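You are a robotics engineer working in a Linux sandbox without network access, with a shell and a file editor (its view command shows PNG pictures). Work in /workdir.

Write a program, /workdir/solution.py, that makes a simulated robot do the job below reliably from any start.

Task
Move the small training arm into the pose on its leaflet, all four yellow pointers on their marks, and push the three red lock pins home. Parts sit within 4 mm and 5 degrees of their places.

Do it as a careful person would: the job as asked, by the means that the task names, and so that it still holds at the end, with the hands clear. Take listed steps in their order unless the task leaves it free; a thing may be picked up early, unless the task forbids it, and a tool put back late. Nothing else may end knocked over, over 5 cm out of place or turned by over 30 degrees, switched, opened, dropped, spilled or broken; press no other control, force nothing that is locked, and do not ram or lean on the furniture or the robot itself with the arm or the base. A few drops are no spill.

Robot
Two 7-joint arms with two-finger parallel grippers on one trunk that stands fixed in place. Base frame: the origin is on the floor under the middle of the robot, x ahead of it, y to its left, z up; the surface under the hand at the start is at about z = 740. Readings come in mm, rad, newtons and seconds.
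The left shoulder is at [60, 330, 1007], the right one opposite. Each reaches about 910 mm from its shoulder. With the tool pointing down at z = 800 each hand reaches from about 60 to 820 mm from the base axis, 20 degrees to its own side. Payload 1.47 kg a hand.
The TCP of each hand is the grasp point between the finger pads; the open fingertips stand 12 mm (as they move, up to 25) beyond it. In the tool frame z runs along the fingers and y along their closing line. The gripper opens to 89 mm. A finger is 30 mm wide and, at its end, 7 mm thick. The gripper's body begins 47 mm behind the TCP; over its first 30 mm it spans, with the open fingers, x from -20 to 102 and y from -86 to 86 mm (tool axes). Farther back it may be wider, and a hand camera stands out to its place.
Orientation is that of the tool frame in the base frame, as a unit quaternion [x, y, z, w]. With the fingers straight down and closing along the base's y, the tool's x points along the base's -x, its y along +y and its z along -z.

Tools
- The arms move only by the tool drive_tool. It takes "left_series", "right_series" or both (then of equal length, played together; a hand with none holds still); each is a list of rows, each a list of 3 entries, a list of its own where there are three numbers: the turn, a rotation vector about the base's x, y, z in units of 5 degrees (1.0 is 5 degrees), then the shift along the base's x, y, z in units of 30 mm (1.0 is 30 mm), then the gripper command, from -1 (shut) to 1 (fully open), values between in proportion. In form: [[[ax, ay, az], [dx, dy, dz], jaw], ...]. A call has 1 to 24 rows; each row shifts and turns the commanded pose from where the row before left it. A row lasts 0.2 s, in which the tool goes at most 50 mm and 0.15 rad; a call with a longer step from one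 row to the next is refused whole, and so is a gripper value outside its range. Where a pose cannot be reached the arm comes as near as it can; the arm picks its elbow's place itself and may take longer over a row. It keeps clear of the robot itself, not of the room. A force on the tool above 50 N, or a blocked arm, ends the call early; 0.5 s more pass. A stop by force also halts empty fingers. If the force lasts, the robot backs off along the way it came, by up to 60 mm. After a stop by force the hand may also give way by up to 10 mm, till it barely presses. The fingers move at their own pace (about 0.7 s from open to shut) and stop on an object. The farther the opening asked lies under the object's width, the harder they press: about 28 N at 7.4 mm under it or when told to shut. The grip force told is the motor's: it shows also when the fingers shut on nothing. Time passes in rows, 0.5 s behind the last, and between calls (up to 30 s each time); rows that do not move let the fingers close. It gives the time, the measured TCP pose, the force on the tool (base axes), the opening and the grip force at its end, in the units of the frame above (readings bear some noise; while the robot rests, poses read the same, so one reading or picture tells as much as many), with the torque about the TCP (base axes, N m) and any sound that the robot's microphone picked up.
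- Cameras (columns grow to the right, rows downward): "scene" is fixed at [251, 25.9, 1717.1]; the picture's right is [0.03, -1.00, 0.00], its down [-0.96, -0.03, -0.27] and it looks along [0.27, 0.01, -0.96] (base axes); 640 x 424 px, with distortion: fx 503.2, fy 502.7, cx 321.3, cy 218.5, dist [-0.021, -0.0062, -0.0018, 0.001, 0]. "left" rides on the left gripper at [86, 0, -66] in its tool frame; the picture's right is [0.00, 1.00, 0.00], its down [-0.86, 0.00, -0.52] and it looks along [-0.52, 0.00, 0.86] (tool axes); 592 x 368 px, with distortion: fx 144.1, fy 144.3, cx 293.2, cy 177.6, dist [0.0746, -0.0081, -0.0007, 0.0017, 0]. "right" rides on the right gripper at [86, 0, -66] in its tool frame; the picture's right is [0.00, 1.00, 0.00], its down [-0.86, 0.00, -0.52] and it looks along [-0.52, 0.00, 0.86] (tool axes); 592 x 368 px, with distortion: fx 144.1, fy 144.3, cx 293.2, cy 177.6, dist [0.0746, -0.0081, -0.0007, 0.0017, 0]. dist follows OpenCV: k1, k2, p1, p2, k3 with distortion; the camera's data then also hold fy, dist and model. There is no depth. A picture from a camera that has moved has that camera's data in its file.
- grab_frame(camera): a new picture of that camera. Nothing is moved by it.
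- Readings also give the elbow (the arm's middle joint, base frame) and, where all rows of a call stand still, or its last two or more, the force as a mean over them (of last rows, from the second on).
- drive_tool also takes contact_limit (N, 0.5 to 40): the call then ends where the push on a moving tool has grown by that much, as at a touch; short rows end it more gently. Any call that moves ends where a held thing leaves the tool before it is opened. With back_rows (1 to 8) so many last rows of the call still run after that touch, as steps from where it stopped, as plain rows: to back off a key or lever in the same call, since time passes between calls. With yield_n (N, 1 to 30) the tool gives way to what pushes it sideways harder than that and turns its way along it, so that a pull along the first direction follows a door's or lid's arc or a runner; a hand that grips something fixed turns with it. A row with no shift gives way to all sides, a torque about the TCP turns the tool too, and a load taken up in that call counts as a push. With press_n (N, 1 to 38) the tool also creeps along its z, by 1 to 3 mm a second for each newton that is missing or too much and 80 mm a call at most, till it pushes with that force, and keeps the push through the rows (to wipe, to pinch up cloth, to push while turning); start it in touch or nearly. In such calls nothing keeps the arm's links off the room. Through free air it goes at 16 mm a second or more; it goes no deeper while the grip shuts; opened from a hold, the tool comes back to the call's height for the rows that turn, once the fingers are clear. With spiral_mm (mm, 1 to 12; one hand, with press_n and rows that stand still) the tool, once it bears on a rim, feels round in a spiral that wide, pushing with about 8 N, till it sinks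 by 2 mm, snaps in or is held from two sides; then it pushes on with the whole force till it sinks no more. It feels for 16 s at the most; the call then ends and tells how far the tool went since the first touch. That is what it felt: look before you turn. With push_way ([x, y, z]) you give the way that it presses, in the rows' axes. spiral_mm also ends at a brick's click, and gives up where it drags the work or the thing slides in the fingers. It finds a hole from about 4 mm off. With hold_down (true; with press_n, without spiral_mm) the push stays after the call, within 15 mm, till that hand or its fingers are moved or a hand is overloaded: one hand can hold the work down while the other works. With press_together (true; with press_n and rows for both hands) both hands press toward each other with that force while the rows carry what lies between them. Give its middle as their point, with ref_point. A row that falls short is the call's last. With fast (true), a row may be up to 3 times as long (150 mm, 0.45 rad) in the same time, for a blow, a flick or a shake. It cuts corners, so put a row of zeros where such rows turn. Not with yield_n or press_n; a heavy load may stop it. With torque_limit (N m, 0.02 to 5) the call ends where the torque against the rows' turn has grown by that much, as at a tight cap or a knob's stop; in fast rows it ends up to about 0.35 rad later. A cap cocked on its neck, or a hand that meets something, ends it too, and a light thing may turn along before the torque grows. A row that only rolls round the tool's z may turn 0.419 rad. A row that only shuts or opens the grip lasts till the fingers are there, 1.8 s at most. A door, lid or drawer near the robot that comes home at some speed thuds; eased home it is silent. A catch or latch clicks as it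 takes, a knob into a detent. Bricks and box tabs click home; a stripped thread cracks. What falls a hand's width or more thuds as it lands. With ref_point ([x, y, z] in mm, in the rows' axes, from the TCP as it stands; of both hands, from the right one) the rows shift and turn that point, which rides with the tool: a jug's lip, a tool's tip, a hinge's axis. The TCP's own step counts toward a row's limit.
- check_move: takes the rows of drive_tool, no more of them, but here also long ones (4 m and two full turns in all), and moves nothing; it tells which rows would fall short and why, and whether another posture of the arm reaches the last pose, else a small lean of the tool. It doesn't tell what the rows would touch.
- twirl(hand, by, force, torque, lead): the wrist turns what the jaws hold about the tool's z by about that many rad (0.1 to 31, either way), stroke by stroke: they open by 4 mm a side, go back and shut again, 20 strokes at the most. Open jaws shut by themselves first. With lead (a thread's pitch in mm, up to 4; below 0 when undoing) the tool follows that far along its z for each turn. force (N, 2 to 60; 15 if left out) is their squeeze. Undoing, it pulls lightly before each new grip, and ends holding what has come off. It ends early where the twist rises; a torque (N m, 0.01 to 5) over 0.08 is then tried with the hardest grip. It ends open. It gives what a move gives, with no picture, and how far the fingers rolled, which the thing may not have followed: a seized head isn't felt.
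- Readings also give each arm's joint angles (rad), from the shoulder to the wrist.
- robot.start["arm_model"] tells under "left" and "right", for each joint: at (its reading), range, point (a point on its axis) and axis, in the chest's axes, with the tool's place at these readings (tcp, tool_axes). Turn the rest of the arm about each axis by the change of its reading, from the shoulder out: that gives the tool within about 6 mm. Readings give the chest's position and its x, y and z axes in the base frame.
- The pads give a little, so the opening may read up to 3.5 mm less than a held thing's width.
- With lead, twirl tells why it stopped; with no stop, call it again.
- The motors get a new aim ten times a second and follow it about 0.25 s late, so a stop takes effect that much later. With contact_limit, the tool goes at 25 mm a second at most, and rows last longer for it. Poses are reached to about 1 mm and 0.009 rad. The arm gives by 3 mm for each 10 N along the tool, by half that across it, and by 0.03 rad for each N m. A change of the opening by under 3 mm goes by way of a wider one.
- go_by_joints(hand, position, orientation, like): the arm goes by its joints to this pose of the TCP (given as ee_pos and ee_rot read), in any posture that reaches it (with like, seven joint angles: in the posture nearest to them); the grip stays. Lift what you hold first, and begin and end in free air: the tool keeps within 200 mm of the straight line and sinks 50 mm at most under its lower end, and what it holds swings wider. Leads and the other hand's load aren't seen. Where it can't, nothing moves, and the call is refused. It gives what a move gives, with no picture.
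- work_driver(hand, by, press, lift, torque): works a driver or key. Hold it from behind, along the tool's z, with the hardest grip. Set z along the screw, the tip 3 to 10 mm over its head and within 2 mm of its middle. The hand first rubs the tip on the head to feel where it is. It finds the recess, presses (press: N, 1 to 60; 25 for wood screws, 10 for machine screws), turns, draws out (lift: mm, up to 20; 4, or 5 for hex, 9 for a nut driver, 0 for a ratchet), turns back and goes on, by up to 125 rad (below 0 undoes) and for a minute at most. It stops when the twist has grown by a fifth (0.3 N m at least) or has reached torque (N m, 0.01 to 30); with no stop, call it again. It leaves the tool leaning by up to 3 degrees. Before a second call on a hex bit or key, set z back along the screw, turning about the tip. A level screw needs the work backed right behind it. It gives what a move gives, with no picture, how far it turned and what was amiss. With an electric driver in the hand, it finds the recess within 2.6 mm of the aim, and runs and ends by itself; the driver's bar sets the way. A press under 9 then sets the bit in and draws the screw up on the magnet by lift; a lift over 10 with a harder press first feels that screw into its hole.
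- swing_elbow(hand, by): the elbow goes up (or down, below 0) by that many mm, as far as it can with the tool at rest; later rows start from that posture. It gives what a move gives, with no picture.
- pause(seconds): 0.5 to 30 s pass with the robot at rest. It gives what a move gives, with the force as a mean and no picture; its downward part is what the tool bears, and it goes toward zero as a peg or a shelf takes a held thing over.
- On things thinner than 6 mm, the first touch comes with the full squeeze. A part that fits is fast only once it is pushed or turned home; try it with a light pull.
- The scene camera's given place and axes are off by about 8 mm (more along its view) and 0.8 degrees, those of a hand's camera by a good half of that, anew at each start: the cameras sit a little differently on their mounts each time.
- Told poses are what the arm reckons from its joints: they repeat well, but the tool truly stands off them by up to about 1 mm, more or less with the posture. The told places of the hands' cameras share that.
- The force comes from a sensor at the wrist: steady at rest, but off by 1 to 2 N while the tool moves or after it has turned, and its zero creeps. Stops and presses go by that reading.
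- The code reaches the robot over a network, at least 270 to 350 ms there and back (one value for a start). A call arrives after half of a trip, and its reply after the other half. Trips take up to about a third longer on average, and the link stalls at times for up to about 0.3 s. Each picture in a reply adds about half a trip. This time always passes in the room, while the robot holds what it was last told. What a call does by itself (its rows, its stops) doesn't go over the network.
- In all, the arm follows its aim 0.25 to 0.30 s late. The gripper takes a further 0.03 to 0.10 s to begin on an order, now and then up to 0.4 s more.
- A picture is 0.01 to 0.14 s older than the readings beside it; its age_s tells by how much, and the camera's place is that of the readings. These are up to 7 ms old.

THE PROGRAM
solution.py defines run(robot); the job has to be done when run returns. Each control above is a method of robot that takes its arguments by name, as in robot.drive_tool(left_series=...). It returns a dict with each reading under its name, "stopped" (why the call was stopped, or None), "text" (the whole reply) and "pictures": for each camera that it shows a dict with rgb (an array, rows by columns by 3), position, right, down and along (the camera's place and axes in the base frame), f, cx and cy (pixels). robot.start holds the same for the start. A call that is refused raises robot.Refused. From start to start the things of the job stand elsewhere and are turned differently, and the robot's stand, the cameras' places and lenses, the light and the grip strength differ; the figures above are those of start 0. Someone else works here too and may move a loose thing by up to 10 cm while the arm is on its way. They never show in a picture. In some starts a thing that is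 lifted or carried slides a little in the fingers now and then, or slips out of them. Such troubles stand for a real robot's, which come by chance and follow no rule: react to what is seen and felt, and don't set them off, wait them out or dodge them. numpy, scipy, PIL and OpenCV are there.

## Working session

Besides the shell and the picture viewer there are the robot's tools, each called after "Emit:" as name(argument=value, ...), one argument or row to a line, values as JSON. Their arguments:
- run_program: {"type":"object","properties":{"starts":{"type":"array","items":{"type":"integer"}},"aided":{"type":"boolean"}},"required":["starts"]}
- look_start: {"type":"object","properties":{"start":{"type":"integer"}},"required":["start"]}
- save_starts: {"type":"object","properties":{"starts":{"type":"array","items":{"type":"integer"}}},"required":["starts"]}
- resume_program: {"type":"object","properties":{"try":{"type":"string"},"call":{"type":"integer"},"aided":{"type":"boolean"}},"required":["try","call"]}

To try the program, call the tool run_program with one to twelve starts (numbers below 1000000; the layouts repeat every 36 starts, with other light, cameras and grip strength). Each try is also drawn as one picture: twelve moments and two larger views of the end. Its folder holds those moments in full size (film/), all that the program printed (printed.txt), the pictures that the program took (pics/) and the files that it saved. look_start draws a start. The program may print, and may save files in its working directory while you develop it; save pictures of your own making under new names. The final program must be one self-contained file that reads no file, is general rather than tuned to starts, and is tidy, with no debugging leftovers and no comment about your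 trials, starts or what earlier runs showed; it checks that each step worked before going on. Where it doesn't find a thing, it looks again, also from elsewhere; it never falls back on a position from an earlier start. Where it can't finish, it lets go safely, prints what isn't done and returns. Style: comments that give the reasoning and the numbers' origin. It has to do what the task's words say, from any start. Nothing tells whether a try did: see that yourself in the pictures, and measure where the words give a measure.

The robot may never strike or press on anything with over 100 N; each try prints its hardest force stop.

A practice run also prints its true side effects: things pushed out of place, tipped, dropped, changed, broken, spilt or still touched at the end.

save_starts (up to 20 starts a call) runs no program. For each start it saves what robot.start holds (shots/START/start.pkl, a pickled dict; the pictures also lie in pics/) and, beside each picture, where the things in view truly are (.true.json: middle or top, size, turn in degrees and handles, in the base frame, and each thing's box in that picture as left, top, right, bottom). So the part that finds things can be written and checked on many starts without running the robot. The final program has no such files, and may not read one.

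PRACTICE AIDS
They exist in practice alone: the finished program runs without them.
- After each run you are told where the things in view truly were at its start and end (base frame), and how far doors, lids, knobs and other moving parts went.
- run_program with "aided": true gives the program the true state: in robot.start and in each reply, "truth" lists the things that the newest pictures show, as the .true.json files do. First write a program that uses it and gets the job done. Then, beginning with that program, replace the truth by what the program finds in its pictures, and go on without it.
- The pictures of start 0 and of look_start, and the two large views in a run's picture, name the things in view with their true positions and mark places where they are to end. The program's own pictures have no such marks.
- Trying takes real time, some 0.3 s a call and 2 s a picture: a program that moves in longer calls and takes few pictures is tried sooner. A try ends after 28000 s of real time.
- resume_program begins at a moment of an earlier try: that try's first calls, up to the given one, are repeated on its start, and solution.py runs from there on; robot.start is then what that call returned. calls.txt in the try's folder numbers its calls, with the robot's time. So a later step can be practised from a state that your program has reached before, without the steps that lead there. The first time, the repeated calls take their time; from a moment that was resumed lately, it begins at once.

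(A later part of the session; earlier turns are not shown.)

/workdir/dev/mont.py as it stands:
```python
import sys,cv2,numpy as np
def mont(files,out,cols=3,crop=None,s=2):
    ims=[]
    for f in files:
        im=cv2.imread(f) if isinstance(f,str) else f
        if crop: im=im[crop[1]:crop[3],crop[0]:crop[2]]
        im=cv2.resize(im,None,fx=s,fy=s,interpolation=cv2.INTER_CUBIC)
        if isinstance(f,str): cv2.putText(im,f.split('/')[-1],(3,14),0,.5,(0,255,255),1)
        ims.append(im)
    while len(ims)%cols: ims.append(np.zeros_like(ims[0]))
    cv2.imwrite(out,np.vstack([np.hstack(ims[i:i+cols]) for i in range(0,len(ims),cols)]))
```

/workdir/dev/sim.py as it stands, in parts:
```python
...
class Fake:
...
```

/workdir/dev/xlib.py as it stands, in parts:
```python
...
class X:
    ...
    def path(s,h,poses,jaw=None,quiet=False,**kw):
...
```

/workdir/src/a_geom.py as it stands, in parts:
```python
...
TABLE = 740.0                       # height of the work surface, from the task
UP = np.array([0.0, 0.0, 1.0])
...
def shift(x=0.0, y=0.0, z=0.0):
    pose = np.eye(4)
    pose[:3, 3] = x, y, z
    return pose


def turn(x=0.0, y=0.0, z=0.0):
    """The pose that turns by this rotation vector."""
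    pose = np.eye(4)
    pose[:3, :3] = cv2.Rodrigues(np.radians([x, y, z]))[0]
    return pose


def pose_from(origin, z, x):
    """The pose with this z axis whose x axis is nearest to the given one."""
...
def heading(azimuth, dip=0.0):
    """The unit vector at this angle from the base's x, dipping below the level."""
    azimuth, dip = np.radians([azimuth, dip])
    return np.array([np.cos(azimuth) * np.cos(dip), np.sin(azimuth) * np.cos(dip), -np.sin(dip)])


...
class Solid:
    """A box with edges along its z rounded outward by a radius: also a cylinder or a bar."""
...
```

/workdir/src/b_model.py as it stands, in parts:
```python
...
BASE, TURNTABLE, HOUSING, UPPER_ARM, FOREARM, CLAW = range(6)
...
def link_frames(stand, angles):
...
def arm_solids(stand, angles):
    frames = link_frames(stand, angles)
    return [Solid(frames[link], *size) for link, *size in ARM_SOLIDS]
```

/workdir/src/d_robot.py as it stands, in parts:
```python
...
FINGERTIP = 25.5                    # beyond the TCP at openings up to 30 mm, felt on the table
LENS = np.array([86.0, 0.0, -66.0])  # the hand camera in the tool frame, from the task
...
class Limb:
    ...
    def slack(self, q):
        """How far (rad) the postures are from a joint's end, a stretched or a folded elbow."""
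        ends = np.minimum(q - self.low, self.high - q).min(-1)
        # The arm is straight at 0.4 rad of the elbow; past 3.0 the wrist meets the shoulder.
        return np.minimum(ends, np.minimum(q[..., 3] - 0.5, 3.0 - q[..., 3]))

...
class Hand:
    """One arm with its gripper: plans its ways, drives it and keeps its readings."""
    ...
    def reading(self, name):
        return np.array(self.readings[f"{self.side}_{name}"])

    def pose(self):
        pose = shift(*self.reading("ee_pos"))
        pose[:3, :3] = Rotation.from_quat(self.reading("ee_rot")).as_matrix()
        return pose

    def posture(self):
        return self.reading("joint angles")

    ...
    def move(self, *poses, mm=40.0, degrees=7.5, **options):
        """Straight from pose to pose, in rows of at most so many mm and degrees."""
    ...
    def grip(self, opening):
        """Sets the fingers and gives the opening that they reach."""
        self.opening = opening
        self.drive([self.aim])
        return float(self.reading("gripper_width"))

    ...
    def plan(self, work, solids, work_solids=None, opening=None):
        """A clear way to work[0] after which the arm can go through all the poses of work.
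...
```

```bash
cd /workdir; head -22 runs/008_start0/printed.txt; python3 -c "
import sys,glob;sys.path.insert(0,'dev')
from mont import *
f=sorted(glob.glob('runs/008_start0/pics/*right.png'))[1:13]
mont(f,'pics/a.png',4,(90,0,500,330),1.1)
"
```

```text
(25, 45, 110) None
pre 5.4 [ 1.98 -0.2  -1.5   2.51 -2.27  0.23 -2.18] [ 1.3 -0.5  2.4] [-0.14 -0.49 -0.55] [40.0, 43.0, -96.0, 45.0] None
in 8.2 [ 2.43 -0.41 -1.93  2.43 -2.29  0.4  -2.28] [ 0.1  0.  -0.4] [-0.08 -0.63 -0.63] [40.0, 43.0, -96.0, 45.0] None
half 11.7 [ 2.62 -0.56 -2.07  2.27 -2.18  0.45 -2.46] [-0.4 -0.5 -0.8] [ 0.12 -0.74 -0.63] [25.6, 43.0, -96.0, 45.0] None
short 15.0 [ 2.75 -0.71 -2.18  2.04 -2.07  0.45 -2.67] [-1.4  0.3 -0.4] [ 0.19 -1.03 -0.33] [1.2, 42.9, -96.6, 44.9] None
trim 16.7 [ 2.75 -0.72 -2.18  2.04 -2.06  0.45 -2.68] [-1.2  0.1 -0.4] [-0.6  -0.6  -0.53] [0.3, 42.9, -96.6, 44.9] None
out 20.0 [ 2.65 -0.52 -2.11  2.18 -2.01  0.37 -2.62] [-0.1  0.1  0. ] [-0.07 -0.87 -0.05] [0.2, 42.9, -96.6, 44.9] None
(15, 25, 120) None
pre 22.3 [ 2.23 -0.48 -1.8   2.48 -2.67  0.74 -1.79] [ 0.3 -1.5 -0.7] [ 0.25 -0.46  0.48] [0.2, 42.9, -96.6, 44.9] None
in 25.0 [ 2.41 -0.64 -1.98  2.34 -2.71  0.78 -1.88] [ 0.1 -0.3  0.6] [ 0.35 -0.51 -0.31] [0.2, 42.9, -96.6, 44.9] None
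half 27.2 [ 2.34 -0.59 -1.93  2.36 -2.7   0.71 -1.87] [-2.2  4.2 -5.9] [-3.79  2.4  -3.79] [0.2, 53.4, -96.6, 44.9] None
short 28.9 [ 2.25 -0.54 -1.87  2.37 -2.71  0.65 -1.84] [-4.3  7.1 -4.9] [0. 0. 0.] [0.2, 67.3, -96.6, 44.8] None
trim 32.2 [ 2.2  -0.52 -1.84  2.38 -2.72  0.62 -1.83] [-12.6   8.4  -4.8] [-5.38  3.89 -1.74] [0.2, 79.6, -96.7, 44.8] None
out 35.5 [ 2.01 -0.37 -1.63  2.48 -2.68  0.61 -1.73] [ 0.2 -0.5  0.3] [0. 0. 0.] [-3.4, 81.9, -96.7, 44.8] None
(30, 25, 120) None
pre 47.4 [ 2.51 -0.51 -2.16  2.61 -0.03 -0.85  1.64] [-3.   4.7 -3.8] [-0.66 -0.09  0.51] [-3.4, 81.9, -96.7, 44.8] None
in 50.1 [ 2.65 -0.65 -2.24  2.46  0.03 -0.85  1.53] [ 0.  -0.2  0.1] [-0.78 -0.28 -0.38] [-3.4, 81.9, -96.7, 44.8] None
half 52.3 [ 2.66 -0.58 -2.21  2.46  0.07 -0.8   1.57] [-0.5 -1.8 -3.2] [-1.02 -0.95 -1.64] [-3.5, 81.9, -86.8, 44.7] None
short 54.2 [ 2.62 -0.49 -2.15  2.45  0.11 -0.73  1.59] [-1.5 -0.2 -2.3] [-0.84  0.56 -0.24] [-5.1, 81.9, -57.8, 44.7] None
trim 56.5 [ 2.61 -0.47 -2.13  2.45  0.12 -0.71  1.61] [-0.8  1.2 -3.4] [-0.41  0.07 -0.99] [-5.8, 81.9, -52.9, 44.7] None
trim 58.3 [ 2.6  -0.46 -2.12  2.45  0.12 -0.7   1.61] [-1.6  0.  -3.5] [-0.93 -0.42 -0.77] [-5.8, 82.0, -50.5, 44.7] None
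trim 59.9 [ 2.6  -0.46 -2.12  2.45  0.12 -0.7   1.61] [-1.3 -0.1 -2.7] [-1.03 -0.36 -0.9 ] [-5.8, 82.0, -50.4, 44.7] None
```

View /workdir/pics/a.png

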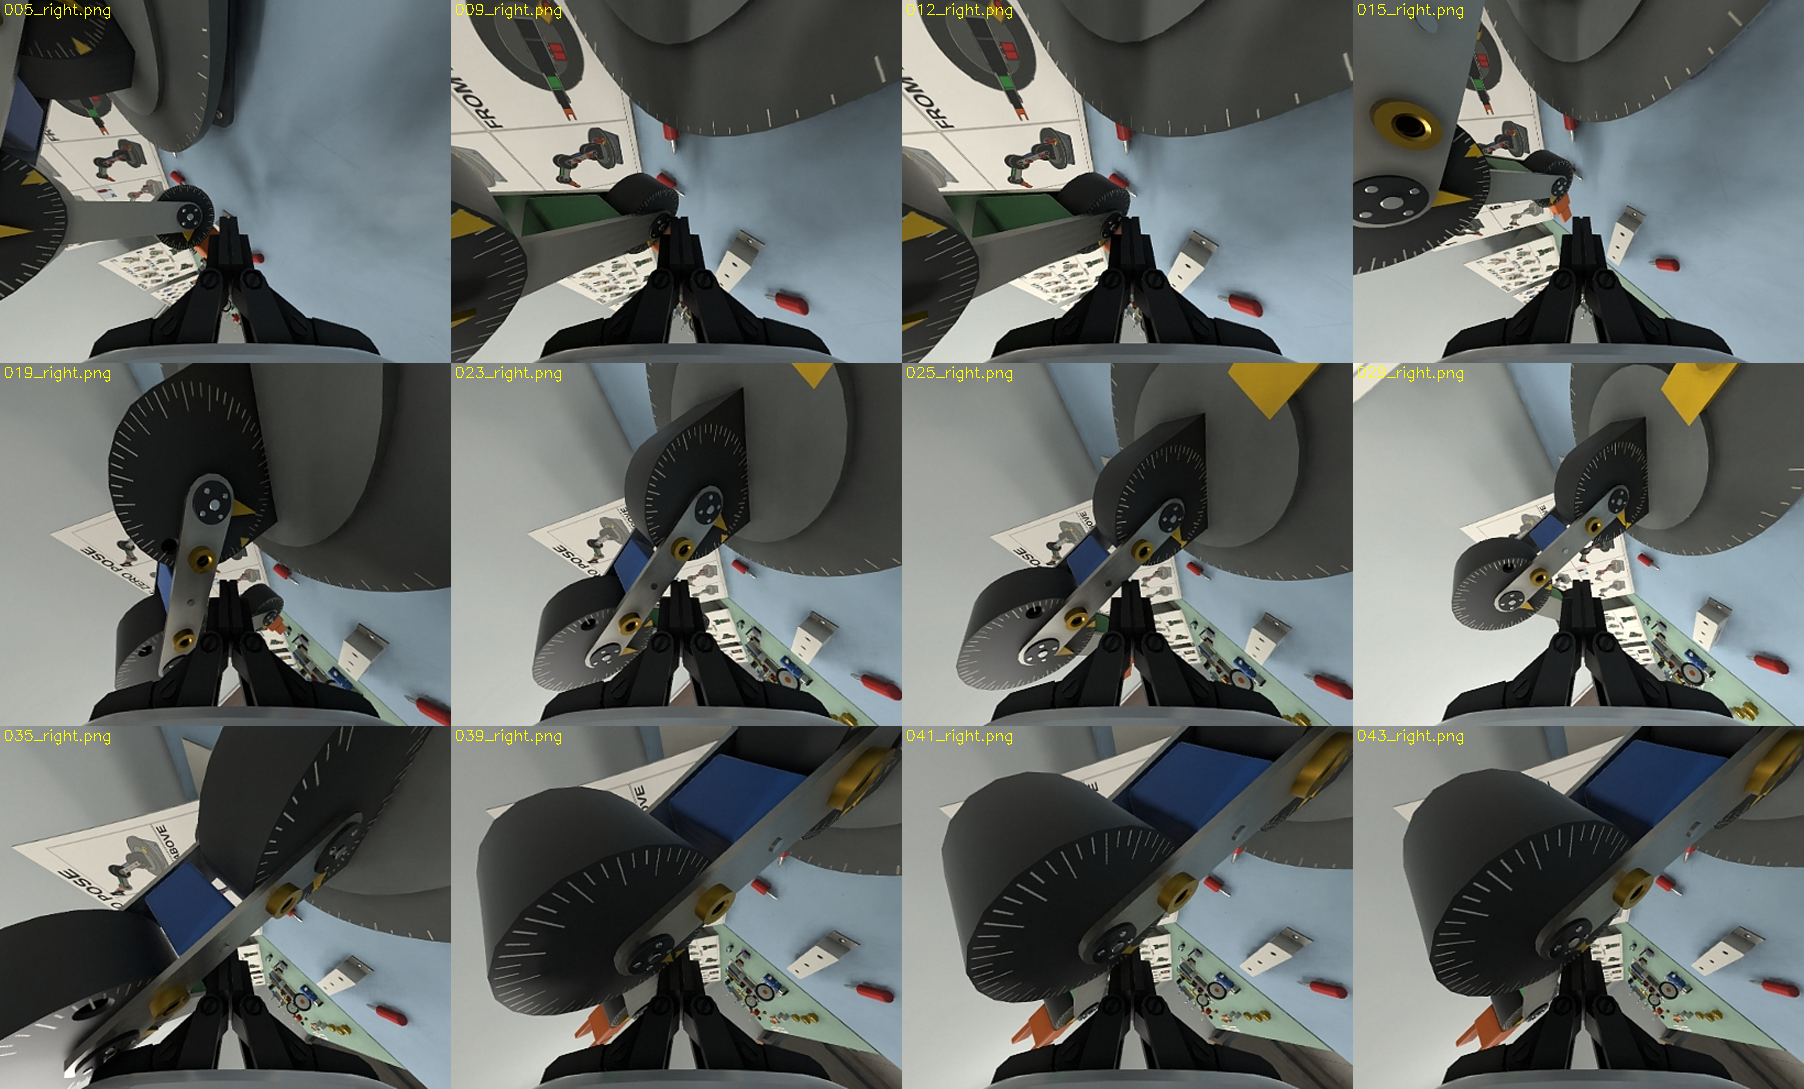

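```bash
cd /workdir; cat > dev/push.py <<'E'
def tool_turn(azimuth,dip,roll=0):
    return pose_from([0,0,0],heading(azimuth,dip),heading(azimuth,dip-90))@turn(z=roll)
def view_pose(target,az,dip,dist,off=20,roll=0):
    "off: angle of the target from the optical axis, away from the fingers"
    P=tool_turn(az,dip,roll);ray=np.array([np.sin(np.radians(off-31)),0,np.cos(np.radians(off-31))])
    return shift(*target)@P@shift(*-(LENS+dist*ray))
def front(x,depth,lean,roll): return shift(x,0,depth)@turn(y=lean)@turn(z=roll)@shift(z=-FINGERTIP)
def rim(ang,roll): return turn(z=ang)@pose_from([17+FINGERTIP,0,0],[-1,0,0],[0,1,0])@turn(z=roll)
GRIPS=[[(FOREARM,rim(a,r),55) for a in (165,180,150,195) for r in (0,180)]+[(CLAW,front(42,6,l,r),45) for l in (0,20) for r in (180,0)],
 [(UPPER_ARM,front(53,-5,l,r),45) for l in (-30,-20) for r in (0,180)],
 [(FOREARM,front(58,0,l,r),45) for l in (25,10) for r in (180,0)],
 [(CLAW,front(42,6,l,r),45) for l in (0,-15,15) for r in (180,0)]]
def at(stand,ang,j,a,link,G):
    A=np.array(ang,float);A[j]=a;return link_frames(stand,A)[link]@G
def gwork(stand,ang,j,goal,link,G):
    W=[at(stand,ang,j,a,link,G) for a in np.linspace(ang[j],goal,int(abs(goal-ang[j])/8)+2)]
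    return [W[0]@shift(z=-45)]+W+[W[-1]@shift(z=-45)]
E
cat > dev/t1.py <<'E'
from sim import *
exec(open('push.py').read())
for X in (575,625,675,725,775):
  for Y in (-415,-365,-265,-165,-65,-15):
    r=Fake(0);h=Hand(r,'right',dict(r.start));h.opening=0
    stand=[X,Y,0,0];ang=np.array([40,43,-96,45.]);t=time.time()
    w=h.plan([pose_from([380,-300,1060],-UP,heading(20))],[TB]);h.move(*w)
    out=[];sl=[]
    for j,goal in [(0,0),(1,80),(2,-50),(3,-55),(2,-51),(1,79),(0,1)]:
        ok=None
        for i,(link,G,op) in enumerate(GRIPS[j]):
            work=gwork(stand,ang,j,goal,link,G);h.opening=op
            S=arm_solids(stand,ang)
            w=h.plan(work,S+[TB],S[:4]+[TB])
            if w is not None: ok=i;h.move(*w);h.move(*work[1:]);break
        out.append(ok);ang[j]=goal;sl.append(h.limb.slack(h.posture()))
    print(X,Y,out,np.array(sl),'%.1f'%(time.time()-t))
E
cd dev; python3 t1.py
cat > e5.py <<'E'
import pickle
np.set_printoptions(precision=2,suppress=True,linewidth=200)
def truth(r):
    n={t['name']:t for t in r['truth']}
    return [n[k]['now'] if k in n else None for k in ['training arm turntable','blue upper arm','green forearm','orange claw']]
def run(robot):
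    h=Hand(robot,'right',dict(robot.start));log=[]
    TB=Solid(np.eye(4),(-500,2000),(-2000,2000),(0,TABLE))
    def snap(c='right'):
        r=robot.grab_frame(camera=c);r['pose']=h.pose();r['opening']=h.reading('gripper_width');log.append((c,r));pickle.dump(log,open('log.pkl','wb'));return r
    def say(n): print(n,h.readings['time_s'],h.posture(),h.reading('ft_force'),h.pose()[:3,3]-h.aim[:3,3],truth(h.readings),(h.readings['stopped'] or '')[:60])
    stand=[625,-165,0,0];ang=np.array([40,43,-96,45.])
    for j,goal in [(0,0),(1,80),(2,-50),(3,-55)]:
        for i,(link,G,op) in enumerate(GRIPS[j]):
            work=gwork(stand,ang,j,goal,link,G)
            S=arm_solids(stand,ang)
            w=h.plan(work,S+[TB],S[:4]+[TB],op)
            if w is not None: break
        h.opening=op
        print(i,h.move(*w));say('pre');snap();h.move(work[1],contact_limit=5);say('in');print(h.grip(10));say('grip')
        n=len(work)//2
        h.move(*work[2:n],mm=6,degrees=4);say('half')
        h.move(*work[n:-1],mm=6,degrees=4);say('short');aim=goal
        for i in range(4):
            e=goal-truth(snap())[j]
            if abs(e)<.3: break
            aim+=e;h.move(at(stand,ang,j,aim,link,G),mm=2);say('trim')
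        h.grip(op);h.move(work[-1]);say('out');ang=np.array(truth(snap()))
    h.grip(89)
    for a in [([605,-60,995],25,25,150,15,90),([605,-60,995],25,20,105,25,100),([605,-120,950],25,35,190,15,110),([605,-145,945],20,25,120,25,120),([605,-160,860],20,35,130,15,110),([605,-160,880],45,25,170,30,0),([605,-140,900],5,45,170,15,130),([580,-200,800],20,65,150,25,0),([570,-222,795],45,70,125,25,0)]:
        w=h.plan([view_pose(*a)],arm_solids(stand,ang)+[TB])
        if w is None: print('no',a);continue
        h.move(*w);say('view');snap()
    snap('scene')
    # pin: x along the pin from head to tip
    for c,az in [([492,135],57)]:
        P=pose_from([*c,TABLE+FINGERTIP+1],-UP,-heading(az))@shift(12)
        h.opening=36
        w=h.plan([P@shift(z=-70),P],arm_solids(stand,ang)+[TB]);h.move(*w);say('above');snap()
        h.move(P@shift(z=-25));snap()
        h.move(P@shift(z=4),mm=2,contact_limit=3);say('touch');print(h.pose()[:3,3]);h.move(h.pose()@shift(z=-1.5));print(h.pose()[:3,3]);snap()
        print(h.grip(0),h.pose()[:3,3]);say('grip');snap();h.move(P@shift(z=-50));snap()
        print([t for t in h.readings['truth'] if t['name']=='lock pin'],h.pose())
E
cd ..; cat src/a_geom.py src/b_model.py src/d_robot.py dev/push.py dev/e5.py > solution.py
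```

```text
575 -415 [0, None, 0, None, 0, None, 0] [1.24 1.24 0.2  0.2  0.2  0.2  0.52] 1.8
575 -365 [0, None, None, 3, None, None, 8] [1.21 1.21 1.21 0.26 0.26 0.26 0.17] 2.8
575 -265 [0, 0, None, 0, None, 0, 4] [1.17 0.35 0.35 0.47 0.47 0.33 0.89] 2.0
575 -165 [0, 0, 2, 0, 2, 0, 0] [1.23 0.44 0.27 0.53 0.27 0.44 0.56] 1.6
575 -65 [0, 0, 0, 0, 0, 0, 0] [1.13 0.63 0.27 0.44 0.28 0.64 0.8 ] 1.3
575 -15 [0, 0, 0, 0, 0, 0, 0] [1.03 0.76 0.4  0.39 0.4  0.76 0.71] 1.2
625 -415 [0, None, 0, 2, None, None, 10] [1.   1.   0.35 0.33 0.33 0.33 0.36] 2.7
625 -365 [0, 1, 1, None, 1, 1, 8] [1.06 0.29 0.34 0.34 0.34 0.39 0.32] 1.6
625 -265 [0, 0, 0, 0, None, 0, 4] [1.09 0.52 0.14 0.47 0.47 0.37 0.19] 1.1
625 -165 [0, 0, 2, 0, 2, 0, 0] [1.04 0.6  0.38 0.56 0.39 0.6  0.71] 0.9
625 -65 [0, 0, 2, 0, 0, 0, 0] [0.88 0.77 0.62 0.47 0.22 0.77 0.93] 1.2
625 -15 [0, 0, 0, 0, 0, 0, 0] [0.75 0.88 0.36 0.42 0.36 0.89 1.03] 0.8
675 -415 [0, None, 0, 2, 0, None, 10] [0.7  0.7  0.51 0.49 0.51 0.51 0.45] 1.3
675 -365 [0, 1, 0, 0, 0, 0, 9] [0.76 0.48 0.49 0.26 0.49 0.55 0.43] 1.1
675 -265 [0, 0, 1, 0, None, 0, 0] [0.81 0.59 0.52 0.57 0.57 0.63 0.38] 1.7
675 -165 [0, 0, 0, 1, 2, 0, 0] [0.74 0.77 0.2  0.29 0.4  0.72 0.38] 1.7
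675 -65 [None, 0, 0, 2, 2, 0, 0] [0.73 0.91 0.28 0.33 0.53 0.92 0.86] 2.2
675 -15 [None, 0, 2, 0, 0, 0, 0] [0.73 1.02 0.58 0.31 0.18 1.03 0.87] 1.7
725 -415 [4, 3, 0, 0, 0, 0, 8] [0.28 0.59 0.38 0.27 0.3  0.6  0.28] 1.4
725 -365 [4, None, 0, 0, 0, 0, 8] [0.3  0.3  0.48 0.23 0.51 0.38 0.23] 1.6
725 -265 [4, 0, 0, 1, 1, 0, 8] [0.17 0.57 0.4  0.54 0.5  0.64 0.48] 1.7
725 -165 [None, 0, 2, 0, 2, 0, 0] [0.73 0.92 0.17 0.68 0.3  0.87 0.36] 1.9
725 -65 [9, 0, 3, 0, 0, 0, 0] [0.75 0.97 0.62 0.68 0.35 1.07 0.54] 1.7
725 -15 [None, 0, 0, 0, 0, 0, 0] [0.73 1.17 0.23 0.38 0.23 1.17 0.53] 1.5
775 -415 [8, 0, 0, 0, 0, 0, 8] [0.24 0.79 0.66 0.36 0.67 0.79 0.37] 1.3
775 -365 [10, 0, 0, 0, 0, 0, 8] [0.41 0.79 0.69 0.33 0.63 0.61 0.17] 1.5
775 -265 [None, 0, 0, 0, 0, 0, 8] [0.73 0.74 0.55 0.27 0.49 0.91 0.37] 1.5
775 -165 [None, 0, 0, 0, 0, 0, 8] [0.73 1.02 0.22 0.58 0.23 0.91 0.84] 1.5
775 -65 [None, 0, 0, 0, 0, 0, 8] [0.73 1.2  0.36 0.45 0.37 1.19 0.62] 1.8
775 -15 [None, 0, 0, 0, 0, 0, 8] [0.73 1.14 0.37 0.39 0.3  1.13 0.36] 1.7
```

Emit:
run_program(
  starts=[0],
  aided=true,
)

```text
start 0: the program crashed; ended at 128 s after 67 calls; force stops 0; side effects: none; picture: runs/009_start0/film.png
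truly, at the start (base frame, mm): lock pin middle [672.0, 47.0, 748.0], turned 81.0 degrees; lock pin middle [492.0, 135.0, 748.0], turned -33.0 degrees; lock pin middle [667.0, -32.0, 748.0], turned 7.0 degrees; green forearm middle [567.0, -96.0, 903.0], turned to -96.0 degrees (shut -105.0, open 20.0); blue upper arm middle [598.0, -132.0, 871.0], turned to 43.0 degrees (shut 30.0, open 120.0); orange claw middle [526.0, -47.0, 829.0], turned to 45.0 degrees (shut -80.0, open 80.0); training arm turntable middle [625.0, -166.0, 819.0], turned to 40.0 degrees (shut -60.0, open 60.0); brass thumb nut middle [455.0, 385.0, 748.0], turned 90.0 degrees; black lead middle [525.0, -380.0, 743.0]; blue gear motor middle [555.0, 385.0, 751.0], turned -90.0 degrees; brass thumb nut middle [449.0, 445.0, 748.0], turned 90.0 degrees; black plug middle [622.0, -353.0, 746.0], turned -90.0 degrees; rover wheel middle [556.0, 465.0, 771.0], turned -180.0 degrees; radio module middle [665.0, 360.0, 760.0], turned -88.0 degrees; brass thumb nut middle [455.0, 505.0, 748.0], turned 90.0 degrees; black plug middle [622.0, -407.0, 746.0], turned -90.0 degrees
truly, at the end (base frame, mm): lock pin middle [672.0, 47.0, 748.0], turned 81.0 degrees; lock pin middle [492.0, 135.0, 748.0], turned -33.0 degrees; lock pin middle [667.0, -32.0, 748.0], turned 7.0 degrees; black lead middle [525.0, -380.0, 743.0]; black plug middle [622.0, -353.0, 746.0], turned -90.0 degrees; training arm turntable middle [624.0, -166.0, 819.0], turned to 0.6 degrees (shut -60.0, open 60.0); black plug middle [622.0, -407.0, 746.0], turned -90.0 degrees; blue upper arm middle [625.0, -155.0, 889.0], turned to 80.4 degrees (shut 30.0, open 120.0); red lead middle [525.0, -490.0, 743.0]; red plug middle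 [622.0, -463.0, 746.0], turned -90.0 degrees; green forearm middle [625.0, -137.0, 950.0], turned to -50.1 degrees (shut -105.0, open 20.0); red plug middle [622.0, -517.0, 746.0], turned -90.0 degrees; orange claw middle [624.0, -50.0, 992.0], turned to -55.1 degrees (shut -80.0, open 80.0); brass thumb nut middle [455.0, 385.0, 748.0], turned 90.0 degrees; blue gear motor middle [555.0, 385.0, 751.0], turned -90.0 degrees; brass thumb nut middle [449.0, 445.0, 748.0], turned 90.0 degrees
truly, parts that move: green forearm turns from -105 (shut) to 20 (open) degrees: -96 at the start, -96.1 to -49.9 on the way, -50.1 at the end; blue upper arm turns from 30 (shut) to 120 (open) degrees: 43 at the start, 42.9 to 80.4 on the way, 80.4 at the end; orange claw turns from -80 (shut) to 80 (open) degrees: 45 at the start, -55.1 to 45 on the way, -55.1 at the end; training arm turntable turns from -60 (shut) to 60 (open) degrees: 40 at the start, -0 to 40.2 on the way, 0.6 at the end
9  2.44 -2.73  1.16 -1.22] [-0.1 -1.7 -4.6] [ 0.11 -0.54 -1.22] [0.6, 80.0, -50.2, 44.7] 
out 62.4 [ 0.76  0.09 -0.16  2.59 -2.68  1.23 -1.24] [-1.2 -2.4 -0.3] [ 0.25 -0.9   0.07] [0.6, 80.0, -50.0, 44.7] 
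0 None
pre 65.3 [ 0.81  0.02 -0.06  2.38 -2.24  1.05 -0.83] [-2.2 -2.4 -1.4] [-0.17 -0.87 -0.26] [0.6, 80.0, -50.0, 44.7] 
in 68.5 [ 0.76  0.12 -0.09  2.24 -2.3   0.98 -0.81] [-0.2  0.   0.1] [ 0.73 -0.84 -0.46] [0.6, 80.0, -50.0, 44.7] 
22.0
grip 70.1 [ 0.76  0.12 -0.09  2.24 -2.3   0.98 -0.81] [-0.4  1.1  0.3] [ 0.33 -0.34 -0.16] [0.6, 80.1, -49.9, 45.0] 
half 73.4 [ 0.82  0.21 -0.09  2.2  -2.27  1.03 -1.6 ] [1.8 0.8 0.8] [ 0.2  -0.71 -0.21] [0.6, 80.3, -50.2, -1.1] 
short 77.0 [ 0.87  0.3  -0.14  2.2  -2.29  1.08 -2.45] [3.  3.8 1.3] [ 0.01 -0.62  0.2 ] [0.6, 80.4, -50.1, -55.1] 
out 80.4 [ 0.92  0.21 -0.1   2.33 -2.23  1.15 -2.46] [2.3 3.1 1.4] [-0.39 -0.55  0.3 ] [0.6, 80.4, -50.1, -55.1] 
view 84.5 [ 0.94 -0.17 -0.43  2.29 -2.5   0.16 -2.24] [0.8 3.5 1.9] [-0.3   0.08  0.06] [0.6, 80.4, -50.1, -55.1] 
view 86.4 [ 1.04 -0.02 -0.45  2.2  -2.63  0.29 -1.84] [1.1 2.9 1.6] [ 0.71 -0.09  1.02] [0.6, 80.4, -50.1, -55.1] 
view 88.7 [ 0.5  -0.23 -0.26  2.32 -2.25 -0.16 -2.27] [0.1 3.3 1. ] [ 0.57 -0.55  0.18] [0.6, 80.4, -50.1, -55.1] 
view 91.0 [ 1.32 -0.16 -0.9   2.3  -2.62  0.23 -1.63] [0.1 2.6 1.1] [ 0.7  -0.45  0.67] [0.6, 80.4, -50.1, -55.1] 
view 103.0 [ 2.53 -0.45 -1.93  2.57  0.62 -0.76  1.21] [-3.1  6.3 -3.1] [ 0.86 -0.64 -0.38] [0.6, 80.4, -50.1, -55.1] 
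view 107.9 [ 2.23 -0.65 -2.62  2.56 -1.19 -0.85 -0.14] [-4.3  4.9 -3.3] [ 0.95 -0.65  0.31] [0.6, 80.4, -50.1, -55.1] 
view 116.4 [ 1.74  0.48 -1.53  1.94 -2.52 -0.45 -1.01] [0.1 3.5 0.7] [ 1.01 -1.72  0.73] [0.6, 80.4, -50.1, -55.1] 
view 124.8 [ 1.29  0.68 -1.49  2.35 -1.72 -0.83  1.66] [-2.6  2.2 -3.4] [ 1.32 -0.98  0.93] [0.6, 80.4, -50.1, -55.1] 
view 127.1 [ 0.81  0.77 -1.21  2.09 -1.83 -1.05  1.22] [-2.2  3.  -3.4] [ 0.97 -1.43  0.45] [0.6, 80.4, -50.1, -55.1] 
Traceback (most recent call last):
  File "solution.py", line 441, in run
    w=h.plan([P@shift(z=-70),P],arm_solids(stand,ang)+[TB]);h.move(*w);say('above');snap()
                                                            ~~~~~~^^^^
TypeError: <run_path>.Hand.move() argument after * must be an iterable, not NoneType
```

```bash
cd /workdir && ls -la . src dev runs && cat src/a_geom.py src/b_model.py
```

```text
.:
total 60
drwxr-xr-x  8 agent agent  4096 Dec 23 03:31 .
drwxr-xr-x 22 root  root   4096 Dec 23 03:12 ..
drwxr-xr-x  2 agent agent  4096 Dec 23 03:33 dev
drwxr-xr-x  2 agent agent  4096 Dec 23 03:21 pics
drwxr-xr-x  9 agent agent  4096 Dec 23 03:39 runs
drwxr-xr-x 26 agent agent  4096 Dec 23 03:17 shots
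-rw-r--r--  1 agent agent 21239 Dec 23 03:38 solution.py
drwxr-xr-x  2 agent agent  4096 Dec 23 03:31 src
drwxr-xr-x  3 agent agent  4096 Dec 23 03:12 start0
-rw-r--r--  1 agent agent   912 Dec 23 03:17 tab.py

dev:
total 72
drwxr-xr-x 2 agent agent 4096 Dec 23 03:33 .
drwxr-xr-x 8 agent agent 4096 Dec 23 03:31 ..
-rw-r--r-- 1 agent agent 2373 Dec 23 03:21 ba0.py
-rw-r--r-- 1 agent agent  176 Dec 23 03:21 c0.npy
-rw-r--r-- 1 agent agent 1124 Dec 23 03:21 cam.py
-rw-r--r-- 1 agent agent 1181 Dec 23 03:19 e1.py
-rw-r--r-- 1 agent agent 1412 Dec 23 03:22 e2.py
-rw-r--r-- 1 agent agent 1333 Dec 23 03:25 e3.py
-rw-r--r-- 1 agent agent  906 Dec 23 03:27 e4.py
-rw-r--r-- 1 agent agent 2682 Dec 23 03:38 e5.py
-rw-r--r-- 1 agent agent 1412 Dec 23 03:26 ikfit.py
-rw-r--r-- 1 agent agent 1527 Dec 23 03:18 kin.py
-rw-r--r-- 1 agent agent  542 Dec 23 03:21 mont.py
-rw-r--r-- 1 agent agent 1225 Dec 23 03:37 push.py
-rw-r--r-- 1 agent agent 1258 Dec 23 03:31 sim.py
-rw-r--r-- 1 agent agent  811 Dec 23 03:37 t1.py
-rw-r--r-- 1 agent agent  313 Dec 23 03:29 v.py
-rw-r--r-- 1 agent agent 3337 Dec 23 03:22 xlib.py

runs:
total 36
drwxr-xr-x 9 agent agent 4096 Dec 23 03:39 .
drwxr-xr-x 8 agent agent 4096 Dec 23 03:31 ..
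drwxr-xr-x 3 agent agent 4096 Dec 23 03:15 002_start1
drwxr-xr-x 4 agent agent 4096 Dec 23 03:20 004_start0
drwxr-xr-x 4 agent agent 4096 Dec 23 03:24 005_start0
drwxr-xr-x 4 agent agent 4096 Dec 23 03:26 006_start8
drwxr-xr-x 4 agent agent 4096 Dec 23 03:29 007_start8
drwxr-xr-x 4 agent agent 4096 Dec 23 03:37 008_start0
drwxr-xr-x 4 agent agent 4096 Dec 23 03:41 009_start0

src:
total 32
drwxr-xr-x 2 agent agent  4096 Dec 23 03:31 .
drwxr-xr-x 8 agent agent  4096 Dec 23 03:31 ..
-rw-r--r-- 1 agent agent  3114 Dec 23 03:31 a_geom.py
-rw-r--r-- 1 agent agent  1324 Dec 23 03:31 b_model.py
-rw-r--r-- 1 agent agent 12894 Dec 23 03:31 d_robot.py
import itertools

import cv2
import numpy as np
from scipy import ndimage
from scipy.optimize import least_squares
from scipy.spatial.transform import Rotation

TABLE = 740.0                       # height of the work surface, from the task
UP = np.array([0.0, 0.0, 1.0])


class Trouble(Exception):
    """A step did not work; the message says which."""


# ---------------------------------------------------------------- poses
# A pose is a 4 x 4 matrix in mm. Angles are in degrees unless said otherwise.

def unit(v):
    v = np.asarray(v, float)
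    return v / np.maximum(np.linalg.norm(v, axis=-1, keepdims=True), 1e-12)


def shift(x=0.0, y=0.0, z=0.0):
    pose = np.eye(4)
    pose[:3, 3] = x, y, z
    return pose


def turn(x=0.0, y=0.0, z=0.0):
    """The pose that turns by this rotation vector."""
    pose = np.eye(4)
    pose[:3, :3] = cv2.Rodrigues(np.radians([x, y, z]))[0]
    return pose


def pose_from(origin, z, x):
    """The pose with this z axis whose x axis is nearest to the given one."""
    z = unit(z)
    x = unit(x - z * np.dot(z, x))
    pose = shift(*origin)
    pose[:3, :3] = np.column_stack([x, np.cross(z, x), z])
    return pose


def heading(azimuth, dip=0.0):
    """The unit vector at this angle from the base's x, dipping below the level."""
    azimuth, dip = np.radians([azimuth, dip])
    return np.array([np.cos(azimuth) * np.cos(dip), np.sin(azimuth) * np.cos(dip), -np.sin(dip)])


def place(pose, points):
    return np.asarray(points, float) @ pose[:3, :3].T + pose[:3, 3]


def local(pose, points):
    return (np.asarray(points, float) - pose[:3, 3]) @ pose[:3, :3]


def step_between(a, b):
    """The shift and the rotation vector, in base axes, that take pose a to pose b."""
    spin = Rotation.from_matrix(b[:3, :3] @ a[:3, :3].T).as_rotvec(degrees=True)
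    return b[:3, 3] - a[:3, 3], spin


def blend(a, b, count):
    """So many even steps along the straight way from a to b, without a."""
    way, spin = step_between(a, b)
    parts = np.arange(1, count + 1)[:, None] / count
    poses = np.tile(a, (count, 1, 1))
    poses[:, :3, :3] = Rotation.from_rotvec(parts * spin, degrees=True).as_matrix() @ a[:3, :3]
    poses[:, :3, 3] += parts * way
    return list(poses)


class Solid:
    """A box with edges along its z rounded outward by a radius: also a cylinder or a bar."""

    def __init__(self, pose, x, y, z, radius=0.0):
        spans = np.array([x, y, z], float)
        self.pose = pose @ shift(*spans.mean(1))
        self.half = np.abs(spans[:, 1] - spans[:, 0]) / 2
        self.radius = radius

    def distance(self, points):
        x, y, z = np.moveaxis(np.abs(local(self.pose, points)) - self.half, -1, 0)
        flat = np.hypot(np.maximum(x, 0), np.maximum(y, 0)) + np.minimum(np.maximum(x, y), 0)
        flat = flat - self.radius
        return np.hypot(np.maximum(flat, 0), np.maximum(z, 0)) + np.minimum(np.maximum(flat, z), 0)


def distance_to(solids, points):
    nearest = np.full(np.shape(points)[:-1], np.inf)
    for solid in solids:
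        nearest = np.minimum(nearest, solid.distance(points))
    return nearest


# ---------------------------------------------------------------- the training arm
BASE, TURNTABLE, HOUSING, UPPER_ARM, FOREARM, CLAW = range(6)
AXIS = (0, 0)
ARM_SOLIDS = [
    (BASE, (-65, 65), (-65, 65), (0, 10), 10),
    (BASE, AXIS, AXIS, (0, 40), 55),
    (BASE, AXIS, AXIS, (40, 49), 100),
    (TURNTABLE, AXIS, AXIS, (49, 54), 61),
    (TURNTABLE, (-56.6, -56.6), (-56.6, -56.6), (49, 61), 7),
    (HOUSING, AXIS, AXIS, (-16, 16), 35),
    (HOUSING, (-35, 35), (-39, 0), (-16, 16), 0),
    (UPPER_ARM, (0, 115), AXIS, (-20, 20), 12),
    (UPPER_ARM, (0, 115), AXIS, (-26, 24), 7),
    (FOREARM, AXIS, AXIS, (-16, 16), 35),
    (FOREARM, (0, 100), AXIS, (-15, 15), 11),
    (CLAW, AXIS, AXIS, (-11, 11), 24),
    (CLAW, (20, 68), (-11, 11), (-12, 12), 0),
]


def link_frames(stand, angles):
    base = shift(stand[0], stand[1], TABLE + stand[2]) @ turn(z=stand[3])
    table = base @ turn(z=angles[0])
    housing = table @ pose_from([0, 0, 92], [1, 0, 0], [0, 1, 0])
    upper = housing @ turn(z=angles[1])
    fore = upper @ shift(115) @ turn(z=angles[2])
    claw = fore @ shift(100) @ turn(z=angles[3])
    return np.array([base, table, housing, upper, fore, claw])


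def arm_solids(stand, angles):
    frames = link_frames(stand, angles)
    return [Solid(frames[link], *size) for link, *size in ARM_SOLIDS]
```

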